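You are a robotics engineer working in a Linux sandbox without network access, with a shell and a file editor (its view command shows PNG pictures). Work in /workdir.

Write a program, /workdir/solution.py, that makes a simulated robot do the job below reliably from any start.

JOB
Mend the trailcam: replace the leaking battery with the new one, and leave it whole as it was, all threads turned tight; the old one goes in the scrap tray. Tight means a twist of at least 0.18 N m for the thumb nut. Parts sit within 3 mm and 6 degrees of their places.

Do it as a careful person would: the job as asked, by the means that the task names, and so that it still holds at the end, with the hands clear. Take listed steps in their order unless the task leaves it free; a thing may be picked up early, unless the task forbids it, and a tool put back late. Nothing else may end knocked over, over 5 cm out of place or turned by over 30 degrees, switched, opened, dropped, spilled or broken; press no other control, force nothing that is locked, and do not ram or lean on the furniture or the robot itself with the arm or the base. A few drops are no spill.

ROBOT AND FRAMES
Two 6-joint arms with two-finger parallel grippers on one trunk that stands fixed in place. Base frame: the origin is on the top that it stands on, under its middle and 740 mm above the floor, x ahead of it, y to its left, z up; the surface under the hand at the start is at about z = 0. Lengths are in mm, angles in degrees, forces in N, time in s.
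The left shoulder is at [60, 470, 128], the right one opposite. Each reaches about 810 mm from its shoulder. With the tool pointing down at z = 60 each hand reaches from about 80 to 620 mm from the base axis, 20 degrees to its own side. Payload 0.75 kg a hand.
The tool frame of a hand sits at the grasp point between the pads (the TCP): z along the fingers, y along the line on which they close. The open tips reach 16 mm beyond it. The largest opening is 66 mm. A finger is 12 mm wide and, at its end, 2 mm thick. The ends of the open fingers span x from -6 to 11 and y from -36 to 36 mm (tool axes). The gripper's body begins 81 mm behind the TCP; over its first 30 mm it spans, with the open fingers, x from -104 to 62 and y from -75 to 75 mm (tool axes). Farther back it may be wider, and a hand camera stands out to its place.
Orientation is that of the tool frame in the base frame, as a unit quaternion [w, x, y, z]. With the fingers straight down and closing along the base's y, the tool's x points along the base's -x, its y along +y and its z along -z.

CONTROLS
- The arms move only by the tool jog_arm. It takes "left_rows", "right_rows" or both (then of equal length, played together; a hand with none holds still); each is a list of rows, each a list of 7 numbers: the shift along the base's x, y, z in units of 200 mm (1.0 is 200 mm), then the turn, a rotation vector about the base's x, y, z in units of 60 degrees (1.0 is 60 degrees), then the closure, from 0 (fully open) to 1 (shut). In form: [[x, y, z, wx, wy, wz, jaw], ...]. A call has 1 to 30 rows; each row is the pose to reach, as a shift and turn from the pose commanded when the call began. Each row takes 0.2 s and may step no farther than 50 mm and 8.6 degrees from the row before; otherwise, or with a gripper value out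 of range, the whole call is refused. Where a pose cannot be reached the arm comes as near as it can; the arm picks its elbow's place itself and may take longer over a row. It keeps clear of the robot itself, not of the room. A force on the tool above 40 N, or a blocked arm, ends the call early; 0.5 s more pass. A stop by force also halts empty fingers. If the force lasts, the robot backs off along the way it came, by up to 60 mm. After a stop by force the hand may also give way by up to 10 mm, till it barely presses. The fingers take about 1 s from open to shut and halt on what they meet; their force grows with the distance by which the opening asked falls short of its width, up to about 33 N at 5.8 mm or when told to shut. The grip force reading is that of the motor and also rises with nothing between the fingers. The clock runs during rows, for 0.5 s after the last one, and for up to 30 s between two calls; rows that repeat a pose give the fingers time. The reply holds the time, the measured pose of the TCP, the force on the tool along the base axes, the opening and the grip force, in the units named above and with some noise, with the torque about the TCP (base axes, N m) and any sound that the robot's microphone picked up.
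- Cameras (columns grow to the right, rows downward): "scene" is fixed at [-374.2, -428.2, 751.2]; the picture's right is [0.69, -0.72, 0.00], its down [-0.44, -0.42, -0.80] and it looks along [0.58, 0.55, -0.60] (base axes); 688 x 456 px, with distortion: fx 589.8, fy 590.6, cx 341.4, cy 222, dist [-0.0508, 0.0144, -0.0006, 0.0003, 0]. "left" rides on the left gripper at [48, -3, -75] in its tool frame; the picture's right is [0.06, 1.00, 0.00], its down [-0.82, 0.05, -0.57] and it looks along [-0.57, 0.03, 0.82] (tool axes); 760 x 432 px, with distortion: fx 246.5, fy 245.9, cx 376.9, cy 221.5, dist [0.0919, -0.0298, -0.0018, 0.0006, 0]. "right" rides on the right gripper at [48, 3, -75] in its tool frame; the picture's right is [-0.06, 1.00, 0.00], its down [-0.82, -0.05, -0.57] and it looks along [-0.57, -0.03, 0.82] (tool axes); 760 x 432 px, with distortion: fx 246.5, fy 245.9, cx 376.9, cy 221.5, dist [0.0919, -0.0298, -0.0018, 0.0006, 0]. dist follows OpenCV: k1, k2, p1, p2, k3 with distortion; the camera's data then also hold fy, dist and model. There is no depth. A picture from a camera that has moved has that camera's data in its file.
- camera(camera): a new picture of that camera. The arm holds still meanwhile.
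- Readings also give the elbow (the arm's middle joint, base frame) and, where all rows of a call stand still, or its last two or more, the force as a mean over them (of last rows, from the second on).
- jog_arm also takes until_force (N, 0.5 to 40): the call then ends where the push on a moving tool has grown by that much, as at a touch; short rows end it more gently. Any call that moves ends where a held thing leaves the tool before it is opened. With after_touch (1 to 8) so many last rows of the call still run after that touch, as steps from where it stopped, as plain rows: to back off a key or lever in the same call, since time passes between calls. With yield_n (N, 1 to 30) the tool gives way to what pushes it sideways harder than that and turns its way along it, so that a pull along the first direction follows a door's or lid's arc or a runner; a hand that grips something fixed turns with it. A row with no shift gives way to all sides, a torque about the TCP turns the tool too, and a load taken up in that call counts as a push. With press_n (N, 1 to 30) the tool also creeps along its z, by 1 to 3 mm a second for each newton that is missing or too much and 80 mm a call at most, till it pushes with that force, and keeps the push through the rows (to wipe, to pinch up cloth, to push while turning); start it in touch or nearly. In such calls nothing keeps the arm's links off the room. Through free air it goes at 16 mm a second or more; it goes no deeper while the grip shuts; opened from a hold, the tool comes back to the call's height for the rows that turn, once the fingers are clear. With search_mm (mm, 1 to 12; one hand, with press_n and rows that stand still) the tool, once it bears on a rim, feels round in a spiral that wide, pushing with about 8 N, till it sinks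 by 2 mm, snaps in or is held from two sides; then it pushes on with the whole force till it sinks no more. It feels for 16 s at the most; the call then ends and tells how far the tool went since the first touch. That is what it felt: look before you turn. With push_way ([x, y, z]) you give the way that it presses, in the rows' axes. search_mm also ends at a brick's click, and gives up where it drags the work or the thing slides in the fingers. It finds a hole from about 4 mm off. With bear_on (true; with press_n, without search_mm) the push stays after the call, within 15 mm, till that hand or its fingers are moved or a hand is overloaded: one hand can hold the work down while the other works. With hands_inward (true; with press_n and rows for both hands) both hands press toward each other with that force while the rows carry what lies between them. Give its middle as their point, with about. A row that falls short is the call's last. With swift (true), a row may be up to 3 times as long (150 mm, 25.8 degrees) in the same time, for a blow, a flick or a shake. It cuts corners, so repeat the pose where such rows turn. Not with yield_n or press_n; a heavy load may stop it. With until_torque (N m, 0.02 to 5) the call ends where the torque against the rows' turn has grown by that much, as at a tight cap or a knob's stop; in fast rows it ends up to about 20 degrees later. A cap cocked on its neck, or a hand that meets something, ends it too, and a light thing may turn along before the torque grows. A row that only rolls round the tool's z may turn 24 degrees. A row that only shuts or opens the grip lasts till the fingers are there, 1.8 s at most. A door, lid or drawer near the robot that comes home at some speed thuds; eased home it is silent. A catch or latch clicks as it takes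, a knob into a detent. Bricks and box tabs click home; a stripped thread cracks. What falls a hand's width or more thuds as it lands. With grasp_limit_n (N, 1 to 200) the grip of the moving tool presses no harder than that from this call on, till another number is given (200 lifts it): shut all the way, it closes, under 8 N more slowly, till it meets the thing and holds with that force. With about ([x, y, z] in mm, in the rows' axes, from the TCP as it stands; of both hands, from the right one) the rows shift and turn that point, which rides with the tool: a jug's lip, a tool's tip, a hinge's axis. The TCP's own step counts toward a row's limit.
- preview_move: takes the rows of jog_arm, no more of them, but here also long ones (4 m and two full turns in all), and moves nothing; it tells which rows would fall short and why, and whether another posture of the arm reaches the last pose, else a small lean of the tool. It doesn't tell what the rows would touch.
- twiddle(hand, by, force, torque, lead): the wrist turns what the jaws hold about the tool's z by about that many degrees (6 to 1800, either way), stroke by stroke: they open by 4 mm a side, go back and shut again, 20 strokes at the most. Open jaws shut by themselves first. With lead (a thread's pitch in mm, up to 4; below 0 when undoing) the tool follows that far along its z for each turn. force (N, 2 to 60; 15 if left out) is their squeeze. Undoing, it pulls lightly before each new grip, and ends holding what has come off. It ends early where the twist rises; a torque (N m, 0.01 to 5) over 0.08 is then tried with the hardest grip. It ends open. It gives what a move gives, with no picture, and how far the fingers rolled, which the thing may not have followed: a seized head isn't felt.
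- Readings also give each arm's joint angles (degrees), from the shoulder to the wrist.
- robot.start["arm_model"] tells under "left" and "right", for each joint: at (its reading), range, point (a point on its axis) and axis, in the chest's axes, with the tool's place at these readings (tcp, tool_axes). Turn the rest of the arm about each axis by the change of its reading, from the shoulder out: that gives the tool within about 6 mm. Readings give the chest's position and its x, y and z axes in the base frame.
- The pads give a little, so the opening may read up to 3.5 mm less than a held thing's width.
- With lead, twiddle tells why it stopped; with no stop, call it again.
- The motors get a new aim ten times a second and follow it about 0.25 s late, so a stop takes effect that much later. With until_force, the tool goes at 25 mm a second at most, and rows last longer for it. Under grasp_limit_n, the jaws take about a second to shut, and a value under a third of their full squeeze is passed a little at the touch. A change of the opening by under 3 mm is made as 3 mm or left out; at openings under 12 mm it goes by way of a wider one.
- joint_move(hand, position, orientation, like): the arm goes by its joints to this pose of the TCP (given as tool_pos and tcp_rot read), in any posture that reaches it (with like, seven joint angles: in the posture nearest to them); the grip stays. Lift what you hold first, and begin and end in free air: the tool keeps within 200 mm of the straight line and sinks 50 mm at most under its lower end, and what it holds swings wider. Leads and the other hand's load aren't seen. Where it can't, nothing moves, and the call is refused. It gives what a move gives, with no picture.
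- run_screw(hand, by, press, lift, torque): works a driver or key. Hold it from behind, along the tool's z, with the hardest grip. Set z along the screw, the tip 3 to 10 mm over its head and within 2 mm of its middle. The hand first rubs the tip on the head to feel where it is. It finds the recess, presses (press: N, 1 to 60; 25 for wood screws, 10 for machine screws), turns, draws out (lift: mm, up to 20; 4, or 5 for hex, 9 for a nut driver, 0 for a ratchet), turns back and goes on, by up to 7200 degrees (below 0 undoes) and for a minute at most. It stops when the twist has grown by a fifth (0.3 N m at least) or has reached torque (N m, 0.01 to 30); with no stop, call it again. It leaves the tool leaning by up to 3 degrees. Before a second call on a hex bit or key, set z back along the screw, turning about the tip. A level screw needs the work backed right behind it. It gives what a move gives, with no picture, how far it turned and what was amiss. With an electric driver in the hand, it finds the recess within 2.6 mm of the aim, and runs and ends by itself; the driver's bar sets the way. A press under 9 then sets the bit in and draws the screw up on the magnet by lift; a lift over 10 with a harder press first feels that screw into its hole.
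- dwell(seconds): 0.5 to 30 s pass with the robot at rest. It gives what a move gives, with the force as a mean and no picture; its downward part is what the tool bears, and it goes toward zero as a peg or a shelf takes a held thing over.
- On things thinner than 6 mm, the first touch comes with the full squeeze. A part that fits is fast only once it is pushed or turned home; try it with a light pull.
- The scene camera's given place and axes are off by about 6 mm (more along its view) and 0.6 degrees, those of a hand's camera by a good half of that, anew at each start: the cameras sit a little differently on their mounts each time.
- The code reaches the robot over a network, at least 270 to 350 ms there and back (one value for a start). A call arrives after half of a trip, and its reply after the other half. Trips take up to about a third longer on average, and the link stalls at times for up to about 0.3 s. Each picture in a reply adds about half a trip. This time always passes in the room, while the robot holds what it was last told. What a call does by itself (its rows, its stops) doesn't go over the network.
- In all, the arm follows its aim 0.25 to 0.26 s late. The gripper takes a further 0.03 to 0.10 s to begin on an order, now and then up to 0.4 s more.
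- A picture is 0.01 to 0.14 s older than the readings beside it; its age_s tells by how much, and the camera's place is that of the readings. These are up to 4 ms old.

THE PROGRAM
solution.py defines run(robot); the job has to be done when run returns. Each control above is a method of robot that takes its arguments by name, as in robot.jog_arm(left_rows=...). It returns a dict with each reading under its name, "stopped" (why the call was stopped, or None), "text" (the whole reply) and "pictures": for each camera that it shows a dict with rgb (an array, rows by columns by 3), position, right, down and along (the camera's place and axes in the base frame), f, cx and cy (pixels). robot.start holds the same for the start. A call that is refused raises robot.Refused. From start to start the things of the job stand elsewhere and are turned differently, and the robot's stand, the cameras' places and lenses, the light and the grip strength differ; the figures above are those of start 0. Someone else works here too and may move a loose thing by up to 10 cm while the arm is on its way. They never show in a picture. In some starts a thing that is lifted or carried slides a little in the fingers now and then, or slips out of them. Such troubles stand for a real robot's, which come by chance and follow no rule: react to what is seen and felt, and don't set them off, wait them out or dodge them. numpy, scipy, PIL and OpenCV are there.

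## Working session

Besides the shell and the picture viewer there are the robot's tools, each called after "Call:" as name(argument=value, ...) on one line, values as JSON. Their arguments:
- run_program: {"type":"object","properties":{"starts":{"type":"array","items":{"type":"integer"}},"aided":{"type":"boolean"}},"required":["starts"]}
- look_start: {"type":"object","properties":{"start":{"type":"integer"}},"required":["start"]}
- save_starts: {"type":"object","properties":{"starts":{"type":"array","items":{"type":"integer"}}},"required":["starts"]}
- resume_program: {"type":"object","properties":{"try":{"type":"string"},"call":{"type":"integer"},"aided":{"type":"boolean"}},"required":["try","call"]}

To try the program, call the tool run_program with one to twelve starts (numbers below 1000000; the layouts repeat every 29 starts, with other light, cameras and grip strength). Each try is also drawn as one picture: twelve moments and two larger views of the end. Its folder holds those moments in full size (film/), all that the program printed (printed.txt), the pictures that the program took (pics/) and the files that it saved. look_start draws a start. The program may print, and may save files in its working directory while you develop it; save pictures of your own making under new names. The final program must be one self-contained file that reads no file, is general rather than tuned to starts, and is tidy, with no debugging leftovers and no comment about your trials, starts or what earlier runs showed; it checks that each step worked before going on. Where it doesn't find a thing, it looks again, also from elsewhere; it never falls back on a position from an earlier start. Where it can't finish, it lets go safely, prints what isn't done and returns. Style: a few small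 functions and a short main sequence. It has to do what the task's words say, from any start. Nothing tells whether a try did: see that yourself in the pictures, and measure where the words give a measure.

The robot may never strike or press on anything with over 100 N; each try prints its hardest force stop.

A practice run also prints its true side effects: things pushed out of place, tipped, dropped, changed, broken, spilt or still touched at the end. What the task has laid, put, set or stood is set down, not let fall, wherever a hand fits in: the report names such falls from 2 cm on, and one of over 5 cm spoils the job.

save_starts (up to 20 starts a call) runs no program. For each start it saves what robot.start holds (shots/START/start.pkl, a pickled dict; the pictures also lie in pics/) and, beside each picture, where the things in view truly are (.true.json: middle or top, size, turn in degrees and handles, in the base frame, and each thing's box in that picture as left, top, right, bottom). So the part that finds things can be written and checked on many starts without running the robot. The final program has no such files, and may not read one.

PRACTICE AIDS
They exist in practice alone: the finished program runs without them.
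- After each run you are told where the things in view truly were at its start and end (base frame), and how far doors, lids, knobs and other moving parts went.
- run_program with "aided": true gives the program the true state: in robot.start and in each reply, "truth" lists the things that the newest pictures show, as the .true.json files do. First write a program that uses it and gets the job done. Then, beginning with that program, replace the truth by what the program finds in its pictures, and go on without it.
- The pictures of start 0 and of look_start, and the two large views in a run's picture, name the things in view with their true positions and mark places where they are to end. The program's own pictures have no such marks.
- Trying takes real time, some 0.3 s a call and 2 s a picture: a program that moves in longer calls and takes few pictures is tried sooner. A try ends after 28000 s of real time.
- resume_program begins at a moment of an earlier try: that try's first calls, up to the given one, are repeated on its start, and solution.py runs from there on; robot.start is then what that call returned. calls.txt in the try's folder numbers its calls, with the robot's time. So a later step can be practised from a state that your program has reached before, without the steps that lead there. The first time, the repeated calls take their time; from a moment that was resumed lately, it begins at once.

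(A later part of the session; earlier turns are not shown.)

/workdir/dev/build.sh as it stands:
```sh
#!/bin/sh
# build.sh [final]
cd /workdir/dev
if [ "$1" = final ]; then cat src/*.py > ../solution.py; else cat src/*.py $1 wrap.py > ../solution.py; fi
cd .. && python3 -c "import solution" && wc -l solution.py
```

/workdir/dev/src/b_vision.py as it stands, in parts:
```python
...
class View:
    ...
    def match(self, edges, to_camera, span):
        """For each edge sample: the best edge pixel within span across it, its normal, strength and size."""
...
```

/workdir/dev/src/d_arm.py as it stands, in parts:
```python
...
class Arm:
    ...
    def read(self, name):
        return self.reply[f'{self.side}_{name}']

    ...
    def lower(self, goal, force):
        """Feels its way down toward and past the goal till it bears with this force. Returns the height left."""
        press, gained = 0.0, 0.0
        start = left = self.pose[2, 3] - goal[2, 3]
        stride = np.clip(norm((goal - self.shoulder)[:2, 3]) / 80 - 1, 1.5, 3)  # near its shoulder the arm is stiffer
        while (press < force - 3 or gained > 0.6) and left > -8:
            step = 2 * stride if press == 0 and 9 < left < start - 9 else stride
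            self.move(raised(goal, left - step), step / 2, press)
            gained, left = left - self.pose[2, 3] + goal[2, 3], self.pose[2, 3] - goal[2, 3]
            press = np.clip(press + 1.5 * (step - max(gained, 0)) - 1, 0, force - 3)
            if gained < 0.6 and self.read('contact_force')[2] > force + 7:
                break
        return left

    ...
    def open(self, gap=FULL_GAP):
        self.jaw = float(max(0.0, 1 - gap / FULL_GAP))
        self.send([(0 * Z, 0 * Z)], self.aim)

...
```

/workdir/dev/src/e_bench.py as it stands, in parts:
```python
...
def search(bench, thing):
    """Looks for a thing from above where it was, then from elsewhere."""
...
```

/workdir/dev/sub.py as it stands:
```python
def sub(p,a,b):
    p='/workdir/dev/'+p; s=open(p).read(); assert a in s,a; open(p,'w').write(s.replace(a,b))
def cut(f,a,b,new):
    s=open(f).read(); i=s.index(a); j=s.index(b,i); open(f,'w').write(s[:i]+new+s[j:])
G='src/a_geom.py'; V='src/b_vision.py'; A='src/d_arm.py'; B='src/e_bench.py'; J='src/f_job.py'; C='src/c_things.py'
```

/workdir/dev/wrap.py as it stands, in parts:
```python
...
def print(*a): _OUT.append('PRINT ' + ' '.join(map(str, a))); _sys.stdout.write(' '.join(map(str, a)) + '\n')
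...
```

```bash
cd /workdir; cat > dev/t_force2.py <<'EOF'
import re, glob, numpy as np
rows = []
for f in sorted(glob.glob('runs/039_*/out.txt') + glob.glob('runs/041_*/out.txt') + glob.glob('runs/051_*/out.txt')):
    lines = open(f).read().split('\n'); seq = []
    for i, l in enumerate(lines):
        m = re.match(r'(\d+) (\S+) t=\S+ (\w) p=\[(.*?)\] j7=\S+ F=\[(.*?)\]', l)
        if m and re.search('(set_down|feel_table)/lower/move', m[2]) and 'err' in lines[i+1]:
            p = np.array(eval(m[4])); e = float(re.search(r'err \[(.*?)\]', lines[i+1])[1].split()[2])
            seq.append((np.hypot(p[0]-60, p[1]-(470 if m[3]=='l' else -470)), p[2], e))
        elif '# lower' in l:
            rows += [s for s in seq if s[1] > seq[-1][1] + 1.2]; seq = []
r = np.array(rows)
for lo in range(180, 580, 40):
    s = r[(r[:, 0] >= lo) & (r[:, 0] < lo + 40), 2]
    if len(s): print(lo, len(s), np.percentile(s, [1, 10, 50, 90, 99]).round(1))
EOF
python3 dev/t_force2.py; cd dev; cat > e_tmp.py <<'EOF'
from sub import *
sub(A, "< start - 9 else stride", "< start - 9 else min(stride + press / 3, 3)")
EOF
python3 e_tmp.py; ./build.sh; sed -n '/def lower/,/def roll/p' src/d_arm.py; time python3 plan.py 0 2>&1 | cut -c1-200
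```

```text
180 139 [-1.9 -1.3 -0.4  0.3  0.7]
220 132 [-2.3 -1.2 -0.5  0.2  0.8]
260 109 [-1.8 -1.2 -0.5  0.4  1. ]
300 67 [-1.6 -1.1 -0.4  0.4  0.8]
340 6 [-0.6 -0.6  0.   0.2  0.3]
380 20 [-1.6 -1.   0.3  1.3  2.1]
420 57 [-2.  -1.2  0.   1.4  2.7]
460 53 [-2.7 -1.3 -0.1  1.2  2. ]
500 26 [-1.8 -1.3 -0.2  1.6  2.2]
540 18 [-3.8 -3.   0.1  1.8  2.2]
1517 solution.py
    def lower(self, goal, force):
        """Feels its way down toward and past the goal till it bears with this force. Returns the height left."""
        press, gained = 0.0, 0.0
        start = left = self.pose[2, 3] - goal[2, 3]
        stride = np.clip(norm((goal - self.shoulder)[:2, 3]) / 80 - 1, 1.5, 3)  # near its shoulder the arm is stiffer
        while (press < force - 3 or gained > 0.6) and left > -8:
            step = 2 * stride if press == 0 and 9 < left < start - 9 else min(stride + press / 3, 3)
            self.move(raised(goal, left - step), step / 2, press)
            gained, left = left - self.pose[2, 3] + goal[2, 3], self.pose[2, 3] - goal[2, 3]
            press = np.clip(press + 1.5 * (step - max(gained, 0)) - 1, 0, force - 3)
            if gained < 0.6 and self.read('contact_force')[2] > force + 7:
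                break
        return left

    def roll(self, by, rest=0, **limits):
29 [ 324 -126] [ 252 -216] [ 378 -234] [  72 -216] tray relay [306.   0.] cell right lean 15 room 19 [ 252. -306.    0.] [] 3.3s
30 [108 180] [180 252] [306 558] [ 54 234] tray 70 cell left lean 0 room 33  [] 2.7s
31 [ 72 198] [126 252] [414  72] [288 558] tray 29 cell left lean 15 room 33 [126. 198.   0.] [] 2.2s
32 [198 252] [378  72] [270 -18] [144 270] tray 44 cell left lean 0 room 18  [] 2.0s
33 [306 324] [378 180] [324 468] [432 108] tray 52 cell left lean 0 room 21  [] 2.4s
34 [432 252] [342 324] [414 396] [ 90 162] tray 30 cell left lean 15 room 15 [306. 396.   0.] [] 3.3s
35 [ 72 198] [306 360] [324 504] [396 108] tray 35 cell left lean 30 room 35 [162. 234.   0.] [] 2.5s
36 [360 162] [324 288] [306 432] [ 54 162] tray 35 cell left lean 0 room 21  [] 2.6s
37 [252 270] [306 108] [270 396] [396  54] tray 22 cell right lean 0 room 47 [288. -36.   0.] [] 2.1s
38 [ 72 198] [324 126] [396  54] [306 522] tray 79 cell right lean 0 room 34 [324. -36.   0.] [] 2.1s
39 [108 180] [162 234] [306 558] [ 54 216] tray 49 cell left lean 0 room 14  [] 2.7s
40 [414 288] [ 90 198] [324 396] [324 504] tray 20 cell left lean 0 room 31  [] 3.2s
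41 [396 234] [306 324] [324 468] [396  90] tray 25 cell left lean 15 room 25 [378. 306.   0.] [] 2.7s
42 [198 252] [126 252] [396  54] [234 576] tray 31 cell left lean 15 room 22 [216. 342.   0.] [] 2.1s
43 [ 54 234] [270 324] [396  54] [270 468] tray 21 cell left lean 0 room 23  [] 2.0s
44 [108 180] [306 360] [324 504] [ 54 234] tray 24 cell left lean 0 room 34  [] 3.0s
45 [108 180] [432 252] [342 432] [306 558] tray 22 cell left lean 0 room 20  [] 3.0s
46 [ 54 198] [414 198] [324 540] [252 378] tray 64 cell right lean 0 room 77 [162. -54.   0.] [] 2.9s
47 [126 180] [ 54 216] [306 522] [270 378] tray 23 cell right lean 0 room 41 [162.   0.   0.] [] 2.7s
48 [324 108] [ 54 234] [414  54] [234 360] tray 14 cell left lean 0 room 22  [] 2.0s
49 [360 324] [306 396] [324 504] [414 162] tray 23 cell left lean 0 room 39  [] 3.2s
50 [162 288] [234 612] [270  18] [360  18] tray 34 cell left lean 0 room 16  [] 2.0s
51 [270 288] [378 162] [306 522] [ 54 198] tray 60 cell left lean 0 room 25  [] 2.5s
52 [ 72 198] [360 234] [342 468] [396 108] tray 67 cell left lean 15 room 12 [144. 234.   0.] [] 2.6s
53 [ 72 198] [234 252] [378  72] [306 558] tray 99 cell left lean 0 room 21  [] 2.6s
54 [324 126] [198 252] [396  54] [270 126] tray 32 cell right lean 0 room 62 [270. -36.   0.] [] 2.7s
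55 [270 612] [216 342] [306   0] [ 54 162] tray 32 cell left lean 15 room 19 [270. 522.   0.] [] 2.3s
56 [396  54] [180 306] [216 612] [306 -18] tray 23 cell left lean 0 room 26  [] 2.6s
57 [288 306] [342 126] [288 450] [ 54 198] tray 21 cell right lean 0 room 94 [342.   0.   0.] [] 2.5s
{'scrap tray': array([ 0, 29]), 'new battery': array([ 0, 29]), 'contact bar': array([ 0, 29]), 'cover': array([ 0, 29]), 'thumb nut': array([ 0, 58])}
real	1m56.818s
user	1m54.250s
sys	0m2.713s
```

```bash
cd /workdir/dev && cat build.sh && grep -n "_spy(globals(), 'spot'" wrap.py; wc -l src/*.py
```

```text
#!/bin/sh
# build.sh [final]
cd /workdir/dev
if [ "$1" = final ]; then cat src/*.py > ../solution.py; else cat src/*.py $1 wrap.py > ../solution.py; fi
cd .. && python3 -c "import solution" && wc -l solution.py
63:_spy(globals(), 'spot', lambda r, b, t, v: f'{t.name} {r} {P(t.pose)}')
   68 src/a_geom.py
  199 src/b_vision.py
  124 src/c_things.py
  279 src/d_arm.py
  317 src/e_bench.py
  440 src/f_job.py
 1427 total
```

```bash
cd /workdir/dev && sed -i "s/_spy(globals(), 'spot', lambda r, b, t, v: /_spy(globals(), 'spot', lambda r, b, t, v, *a, **k: /" wrap.py && grep -n "'spot'" wrap.py && ./build.sh final && awk 'length>120' ../solution.py | wc -l && cat ../solution.py | sed -n 1,400p
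```

```text
63:_spy(globals(), 'spot', lambda r, b, t, v, *a, **k: f'{t.name} {r} {P(t.pose)}')
1427 solution.py
0
"""Mends the trailcam: opens it, swaps its leaking battery for the new one, and closes it tight again.

The hand cameras fit the things' outlines. The trailcam's outline also corrects the arms' readings.
Heights and seats are checked by touch, the nuts by their twist. The sequence is in run, at the end.
"""
from operator import itemgetter

import cv2
import numpy as np
from scipy.spatial import ConvexHull
from scipy.spatial.distance import cdist
from scipy.spatial.transform import Rotation

X, Y, Z = np.eye(3)
DOWN = np.diag([1.0, -1, -1, 1])  # turns an upright frame into that of a hand with its fingers down


class Failed(Exception):
    """A step that cannot be finished."""


class Mishap(Failed):
    """A step that went wrong and can be tried again."""


# ---------------------------------------------------------------- frames

def frame(at=(0, 0, 0), turn=(0, 0, 0)):
    """4x4 pose from a place and a rotation vector in degrees."""
    pose = np.eye(4)
    pose[:3, :3] = cv2.Rodrigues(np.radians(np.array(turn, float)))[0]
    pose[:3, 3] = at
    return pose


def upright(x, y, z=0.0, yaw=0.0):
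    return frame((x, y, z), Z * yaw)


def raised(pose, by):
    return frame(Z * by) @ pose


def beneath(pose):
    """The upright pose on the table under this one."""
    return upright(*pose[:2, 3], 0, heading(pose[:, 0]))


def inv(pose):
    return np.linalg.inv(pose)


def apply(pose, points):
    return np.asarray(points, float) @ pose[:3, :3].T + pose[:3, 3]


def turn_between(a, b):
    """Rotation vector (base axes, degrees) that takes pose a's axes to pose b's."""
    return Rotation.from_matrix(b[:3, :3] @ a[:3, :3].T).as_rotvec(degrees=True)


def heading(vector):
    return np.degrees(np.arctan2(vector[1], vector[0]))


def norm(vectors):
    return np.linalg.norm(vectors, axis=-1)

# ---------------------------------------------------------------- outlines in pictures

class Solid:
    """A convex piece of a thing, with sample points along its edges."""

    def __init__(self, corners):
        self.corners = np.array(corners, float)
        hull = ConvexHull(self.corners)
        self.planes = np.unique(hull.equations.round(6), axis=0)
        samples = []
        for i, others in enumerate(hull.neighbors):
            for j in others[others > i]:
                one, two = hull.equations[[i, j], :3]
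                if one @ two < 0.9999:
                    a, b = self.corners[np.intersect1d(hull.simplices[i], hull.simplices[j])]
                    count = int(np.ceil(norm(b - a) / 1.5))
                    samples += [(a + (b - a) * (k + 0.5) / count, (b - a) / norm(b - a), one, two)
                                for k in range(count)]
        self.samples = np.array(samples)

    def at(self, pose):
        return Solid(apply(pose, self.corners))

    def rim(self, eye):
        """Point, tangent and outward direction of the edges that bound the solid as seen from eye."""
        facing = np.einsum('nij,nj->ni', self.samples[:, 2:], eye - self.samples[:, 0]) > 0
        point, tangent, one, two = self.samples[facing[:, 0] != facing[:, 1]].transpose(1, 0, 2)
        outward = np.cross(tangent, eye - point)
        outward *= (np.sign((outward * (one + two)).sum(1)) / (norm(outward) + 1e-9))[:, None]
        return np.stack([point, tangent, outward], 1)

    def meets(self, points, eye, reach=np.inf):
        """Whether the line of sight through each point meets the solid, within reach times the point's distance."""
        height = self.planes[:, :3] @ eye + self.planes[:, 3]
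        slope = (points - eye) @ self.planes[:, :3].T + 1e-9
        cross = -height / slope
        return np.where(slope < 0, cross, 0).max(1) < np.where(slope > 0, cross, reach).min(1)


def block(length, width, low, high):
    return Solid([(x * length / 2, y * width / 2, z) for x in (-1, 1) for y in (-1, 1) for z in (low, high)])


def drum(radius, low, high, centres=((0, 0),)):
    """An upright cylinder, or with several centres a block with rounded corners."""
    return Solid([(x + radius * np.cos(a), y + radius * np.sin(a), z)
                  for x, y in centres for a in np.radians(range(0, 360, 10)) for z in (low, high)])


def sample(image, pixels):
    """Image values at pixels (any leading shape); zero outside."""
    flat = np.asarray(pixels, np.float32).reshape(-1, 2)
    padded = np.resize(flat, (len(flat) // 1000 + 1, 1000, 2))
    values = cv2.remap(image, padded, None, cv2.INTER_LINEAR).reshape(-1, *image.shape[2:])
    return values[:len(flat)].reshape(pixels.shape[:-1] + image.shape[2:])


def closed(mask, size):
    """The mask with its gaps of up to this size filled."""
    return cv2.morphologyEx(np.uint8(mask), cv2.MORPH_CLOSE, np.ones((size, size)))


def joined(mask, seeds):
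    """The pieces of the mask that hold a seed."""
    labels = cv2.connectedComponents(mask, connectivity=4)[1]
    return mask & np.isin(labels, labels[seeds])


def colour_masks(rgb):
    """Masks of the colours that matter, judged against the yellow table in the same picture."""
    logs = np.log(cv2.GaussianBlur(rgb, (0, 0), 0.8) + 6)
    warm, yellow, light = logs[..., 0] - logs[..., 1], logs[..., 1] - logs[..., 2], logs.mean(2)
    table = (yellow > min(0.3, yellow.max() - 0.1)) & (abs(warm - 0.2) < 0.25) & (light > np.median(light))
    warm, yellow, light = (tone - np.median(tone[table]) for tone in (warm, yellow, light))
    table = closed((abs(warm - 0.02) < 0.13) & (abs(yellow - 0.02) < 0.22) & (light > -1.0), 3)
    green = closed((warm < -0.09) & (yellow > -0.38) & (light < -0.25), 3)
    grey = closed((yellow < -0.22) & (warm < 0.1), 3)
    gold, dull = (yellow > 0.25) & (warm < 0.25), (warm < -0.06) & (light < -0.1)
    return {'table': joined(table, closed(1 - table, 35) == 0),  # without the small drawings on the leaflet
            'green': closed(1 - closed(1 - green, 3), 15),  # with the spots of the camouflage
            'label': closed(grey | gold | dull, 15),  # the side of a battery
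            'red': closed(warm > 0.33, 3),
            'grey': grey}


class View:
    """A picture with its lens. pose is the camera's place; clear masks out the fingers."""

    CHANNELS = np.array([[0.4, 1.0, 0.0], [0.45, -1.0, 1.0], [0.15, 0.0, -1.0]], np.float32)  # light, red, yellow

    def __init__(self, picture):
        self.rgb = cv2.GaussianBlur(np.asarray(picture['rgb'], np.float32), (0, 0), 0.7)
        self.focal = np.array([picture['f'], picture.get('fy', picture['f'])])
        self.centre = np.array([picture['cx'], picture['cy']])
        self.dist = np.array(picture.get('dist', np.zeros(5)), float)
        self.pose = frame(picture['position'])
        self.pose[:3, :3] = Rotation.from_matrix([picture[key] for key in ('right', 'down', 'along')]).as_matrix().T
        self.clear = np.zeros(self.rgb.shape[:2], np.uint8)
        self.clear[3:-3, 3:-3] = 1
        self.colours = colour_masks(self.rgb)

    def pixels(self, points):
        """Pixels of points given in the camera's frame."""
        k1, k2, p1, p2, k3 = self.dist
        x, y = points[:, :2].T / np.maximum(points[:, 2], 1.0)
        r2 = np.minimum(x * x + y * y, 3.2)
        gain = 1 + r2 * (k1 + r2 * (k2 + r2 * k3))
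        bent = np.c_[x * gain + 2 * p1 * x * y + p2 * (r2 + 2 * x * x),
                     y * gain + 2 * p2 * x * y + p1 * (r2 + 2 * y * y)]
        return np.clip(bent * self.focal + self.centre, -2e4, 2e4)

    def shows(self, colour, points):
        """Which of these points are in sight and have the colour."""
        return sample(self.colours[colour] & self.clear, self.pixels(apply(inv(self.pose), points))) > 0

    def tone(self, points):
        """The typical red, green and blue at these points."""
        return np.median(sample(self.rgb, self.pixels(apply(inv(self.pose), points))), axis=0)

    def outline(self, solids, to_camera):
        """Samples of a thing's silhouette, where this picture should show it."""
        eye = inv(to_camera)[:3, 3]
        edges = np.concatenate([solid.rim(eye) for solid in solids])
        edges = edges[sample(self.clear, self.pixels(apply(to_camera, edges[:, 0]))) > 0]
        for solid in solids:
            edges = edges[~solid.meets(edges[:, 0] + 0.5 * edges[:, 2], eye)]
        return edges

    def trace(self, edges, to_camera):
        """Edge samples in the picture: pixel, unit tangent, outward unit normal, and pixels per mm of edge."""
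        at = self.pixels(apply(to_camera, edges[:, 0]))
        along, outward = (self.pixels(apply(to_camera, edges[:, 0] + edges[:, k])) - at for k in (1, 2))
        size = norm(along) + 1e-9
        along /= size[:, None]
        across = along[:, ::-1] * (1, -1)
        return at, along, across * np.sign((across * outward).sum(1, keepdims=True)), size

    def match(self, edges, to_camera, span):
        """For each edge sample: the best edge pixel within span across it, its normal, strength and size."""
        at, along, across, size = self.trace(edges, to_camera)
        steps = np.arange(-span - 1.5, span + 1.6, 0.5)
        line = at[:, None] + steps[:, None] * across[:, None]
        tone = sum(sample(self.rgb, line + k * along[:, None]) for k in (-1.5, 0, 1.5)) @ self.CHANNELS / 3
        change = tone[:, 4:] - tone[:, :-4]
        slope, free = norm(change), sample(self.clear, line) > 0
        before, here, after = slope[:, :-2], slope[:, 1:-1], slope[:, 2:]
        peak = (here >= before) & (here > after) & free[:, :-6] & free[:, 6:]
        onto_table = np.where(change[:, 1:-1, 2] > 0, 1, 0.25)
        contrast = peak * here * onto_table / (tone[..., 0].mean(1, keepdims=True) + 20)
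        best = np.arange(len(at)), (contrast * np.exp(-(steps[3:-3] / span) ** 2)).argmax(1)
        refine = (after - before)[best] / np.maximum(2 * here - before - after, 1e-3)[best] / 4
        offset = steps[3:-3][best[1]] + np.clip(refine, -0.25, 0.25)
        strength = np.clip((contrast[best] - 0.04) / 0.12, 0, 1)
        return at + offset[:, None] * across, across, strength, np.minimum(size, 1.5)

    def fit(self, outline, to_camera, mean, doubt, start=None, spans=(10, 7, 5, 3, 2, 2)):
        """Finds the parameters x, of this prior mean and covariance, that lay an outline on the picture's edges.

        to_camera(x) is the thing's pose in the camera and outline(pose) its edge samples.
        Returns the share of the outline that lies on an edge, x, and the covariance of x.
        """
        x, prior = mean if start is None else start, np.linalg.inv(doubt)
        for span in spans:
            edges = outline(to_camera(x))
            if len(edges) < 15:
                return 0.0, mean, doubt
            found, across, strength, size = self.match(edges, to_camera(x), span)
            miss, *nudged = [((self.pixels(apply(to_camera(x + nudge), edges[:, 0])) - found) * across).sum(1)
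                             for nudge in np.vstack([0 * x, np.eye(len(x)) * 0.01])]
            slopes, step = (np.transpose(nudged) - miss[:, None]) / 0.01, 0 * x
            for cut in np.linspace(1.5, 0.6, 6) * span:
                weight = 0.3 * strength * size * np.clip(1 - ((miss + slopes @ step) / cut) ** 2, 0, 1) ** 2
                known = slopes.T * weight @ slopes + prior
                step = -np.linalg.solve(known, slopes.T @ (weight * miss) + prior @ (x - mean))
            x = x + step
        share = np.average((abs(miss + slopes @ step) < 1.0) & (strength > 0.2), weights=size)
        return share, x, np.linalg.inv(known)

    def likeness(self, thing, pose):
        """How well the thing's colour fills its silhouette at this pose and stays out of a ring round it."""
        to_camera = inv(self.pose) @ pose
        shapes = [self.pixels(apply(to_camera, solid.corners)) for solid in thing.patch]
        ring = int(np.clip(7 * self.focal[0] / norm(to_camera[:3, 3]), 3, 15))
        low = np.clip(np.vstack(shapes).min(0) - ring - 1, 0, None).astype(int)
        high = np.clip(np.vstack(shapes).max(0) + ring + 2, 0, None).astype(int)
        window = np.s_[low[1]:high[1], low[0]:high[0]]
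        clear, colour = self.clear[window], self.colours[thing.colour][window]
        if not clear.any():
            return 0.0
        inside = np.zeros_like(clear)
        hulls = [cv2.convexHull(np.int32((shape - low) * 8)) for shape in shapes]
        for hull in hulls:
            cv2.fillConvexPoly(inside, hull, 1, shift=3)
        around = (cv2.dilate(inside, np.ones((2 * ring + 1,) * 2)) - inside) & clear
        area = max(inside.sum(), max(map(cv2.contourArea, hulls)) / 64)
        inside &= clear
        return (inside & colour).sum() / max(inside.sum(), 0.75 * area) - (around & colour).sum() / (around.sum() + 1)


# ---------------------------------------------------------------- the things

GRID = np.stack(np.meshgrid(np.arange(-150, 700, 6.0), np.arange(-750, 750, 6.0), 0), -1)[:, :, 0]
SQUARES = GRID.reshape(-1, 3)  # the table, square by square
STUD_X, STUD_TOP, TRAY_FLOOR, PAD_MIDDLE = 56, 177, 4, 3
BODY = [block(150, 90, 0, 3), block(133, 51.3, 3, 94), block(136, 52, 94, 125)]
NUT = [drum(13.15, 6, 16.7), drum(8, 0, 6)]
COVER = [block(136, 52, 0, 40)]
BAR = [block(60, 14, 4.5, 12.5), block(126, 18, 0, 4.5)]
CELL = [drum(13, 0, 48), drum(4, 48, 50)]
TRAY = [drum(8, 0, 25, [(x, y) for x in (-47, 47) for y in (-34.5, 34.5)])]


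class Thing:
    """Its frame is at the middle of its foot, x along its length. pose: where it stands on the table, if known."""

    def __init__(self, name, solids, colour):
        self.name, self.pose = name, None
        self.shape(solids, colour)

    def shape(self, solids, colour):
        self.solids, self.colour = solids, colour
        self.length, self.width, self.height = np.ptp(np.vstack([solid.corners for solid in solids]), axis=0)
        self.round = self.length < 1.1 * self.width
        top = solids[0].corners[:, 2].max()
        self.patch = [drum(self.width / 2, top - 2, top)] if self.round else solids  # what shows its colour


class Part(Thing):
    """A thing that belongs at place (x, z) on the trailcam. It is held across its first solid, at grip_height.

    Heights over its place: from entry on it is clear of the trailcam; under home it is past all that could hold
    it up; rise is where it now sits, None while it is off.
    """

    def __init__(self, name, solids, colour, place, grip_height, entry, home, rise=0):
        super().__init__(name, solids, colour)
        self.place, self.entry, self.home, self.rise = upright(place[0], 0, place[1]), entry, home, rise
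        self.grip_height, self.grip_width = grip_height, np.ptp(solids[0].corners[:, 1])
        self.grip, self.lying = frame(Z * grip_height) @ DOWN, False


class Battery(Part):
    """It stands plus end up. If it lies, x is toward its minus end, and it is gripped aslant, so as to be stood up."""

    FALLEN = frame((25, 0, 13), -Y * 90)
    ASLANT = upright(-11, 0, 12.5) @ DOWN @ frame(turn=Y * 35) @ frame(-Z * 12)

    def __init__(self, name, x, grip_height=53.5, rise=0):
        super().__init__(name, CELL, 'grey', (x, 97), grip_height, entry=50, home=12, rise=rise)
        self.grip = self.straight = frame(-X * PAD_MIDDLE) @ self.grip

    def regard_as(self, lying):
        self.shape(*([solid.at(self.FALLEN) for solid in CELL], 'label') if lying else (CELL, 'grey'))
        self.grip, self.lying = self.ASLANT if lying else self.straight, lying
        self.grip_height = self.grip[2, 3]


def climb(view, thing, pose):
    """Moves a guess of a thing's pose uphill in likeness."""
    best = view.likeness(thing, pose)
    ways = np.array([(1, 0, 0, 0), (0, 1, 0, 0)] + [(0, 0, 0, 1)] * (not thing.round))
    for stride in (16, 8, 8, 4, 2, 12, 6, 3, 1.5, 1):
        for way in np.vstack([ways, -ways]):
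            score = view.likeness(thing, pose @ upright(*stride * way))
            if score > best:
                best, pose = score, pose @ upright(*stride * way)
    return best, pose


def sightings(view, thing, where=True):
    """Likeness and pose, the best first, of what looks like the thing near its place or on these squares."""
    floor, found = (0, []) if thing.pose is None else (thing.pose[2, 3], [climb(view, thing, thing.pose)])
    patches = view.shows(thing.colour, SQUARES + Z * (floor + thing.patch[0].corners[:, 2].mean())) & where
    count, labels = cv2.connectedComponents(np.uint8(patches).reshape(GRID.shape[:2]), connectivity=4)
    for patch in (GRID[labels == label] for label in range(1, count)):
        if 36 * len(patch) > 0.25 * thing.length * thing.width:
            guesses = [upright(*patch.mean(0)[:2], floor, yaw) for yaw in range(0, 1 if thing.round else 180, 15)]
            guesses.sort(key=lambda pose: -view.likeness(thing, pose))
            found.append(max((climb(view, thing, pose) for pose in guesses[:3]), key=itemgetter(0)))
    return sorted(found, key=itemgetter(0), reverse=True)


def measure(view, thing, pose, spread, drops=(0,)):
    """The thing's pose by its outline, sought near this pose and so far below; unchanged if no outline fits."""
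    def posed(x):
        return pose @ frame(x[:3] + Z * (thing.height - 6), x[3:]) @ frame(-Z * (thing.height - 6))
    fits = [view.fit(lambda to_camera: view.outline(thing.solids, to_camera), lambda x: inv(view.pose) @ posed(x),
                     np.zeros(6), np.diag(np.square(spread)), np.array([0, 0, -drop, 0, 0, 0.0])) for drop in drops]
    share, x, _ = max(fits, key=lambda fit: fit[0] - 0.01 * norm(fit[1]))
    return posed(x) if share > 0.65 else pose


def camouflage(view, pose):
    """The light and dark spots on the top of the cover at this pose, from end to end; zero where they are hidden."""
    top = apply(inv(view.pose) @ pose, [(x, y, 40) for x in range(-38, 39, 2) for y in range(-22, 23, 2)])
    red, seen = sample(view.rgb, view.pixels(top))[:, 0], sample(view.clear, view.pixels(top))
    return (red - red @ seen / max(seen.sum(), 1)) * seen


def locate(views, part, seat, others):
    """The pose of the part over its seat, upright or askew among these other solids; None if it isn't seen there."""
    def posed(x):
        middle = Z * part.height / 2
        return seat @ frame(x[:3] + middle, X * x[3]) @ frame(turn=(0, *x[4:])) @ frame(-middle)

    def in_view(view, to_camera):
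        edges = view.outline(part.solids, to_camera)
        points = apply(view.pose @ to_camera, edges[:, 0])
        return edges[~np.any([solid.meets(points, view.pose[:3, 3], 0.98) for solid in others], axis=0)]

    def refine(x, spans):
        for span in spans:
            doubt, shares = np.diag([25, 25, 25, 60, 30, 0.01 if part.round else 30]), []
            for view in views:
                share, x, doubt = view.fit(lambda to_camera: in_view(view, to_camera),
                                           lambda x: inv(view.pose) @ posed(x), x, doubt, spans=[span])
                shares.append(share)
        return np.mean(shares) * (x[2] > -4 and abs(x[0]) < 20), x  # not on a neighbour or the body itself
    fits = sorted((refine(np.array([0, y, z, tilt, 0, 0.0]), (14, 8, 4)) for y in (-10, 0, 10)
                   for z in range(0, part.entry + 5, 10) for tilt in range(-80, 81, 20)), key=itemgetter(0))
    share, x = max((refine(x, (8, 5, 3, 2)) for _, x in fits[-12:]), key=itemgetter(0))
    return posed(x) if share > 0.6 else None

# ---------------------------------------------------------------- an arm

UPPER_ARM, ELBOW_BEND, FOREARM, HAND = 305.85, 11.227, 300.0, 199.7
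TIP, FULL_GAP, TRUNK_RADIUS, ARM_RADIUS = 18.4, 66.0, 31, 40
MOUNTS = {'left': frame((47.9, -2.9, -73.6), (-28.07, -26.43, 83.65)),
          'right': frame((48.1, 2.9, -74.8), (-26.86, -28.54, 90.21))}
FINGER_EDGE = np.array([(17.7, 19.7, -28.1), (9.0, -0.3, 16.5), (-1.3, -0.35, 16.5), (-16.7, 3.4, -32.5)])
FINGER_ROOT = np.array([(31, 70, -50), (-25, 5.4, -59), (-25, 70, -59)])
JOINT_SLACK = np.array([0.2, 0.65, 0.45, 0.1, 0.3, 0.25])
```

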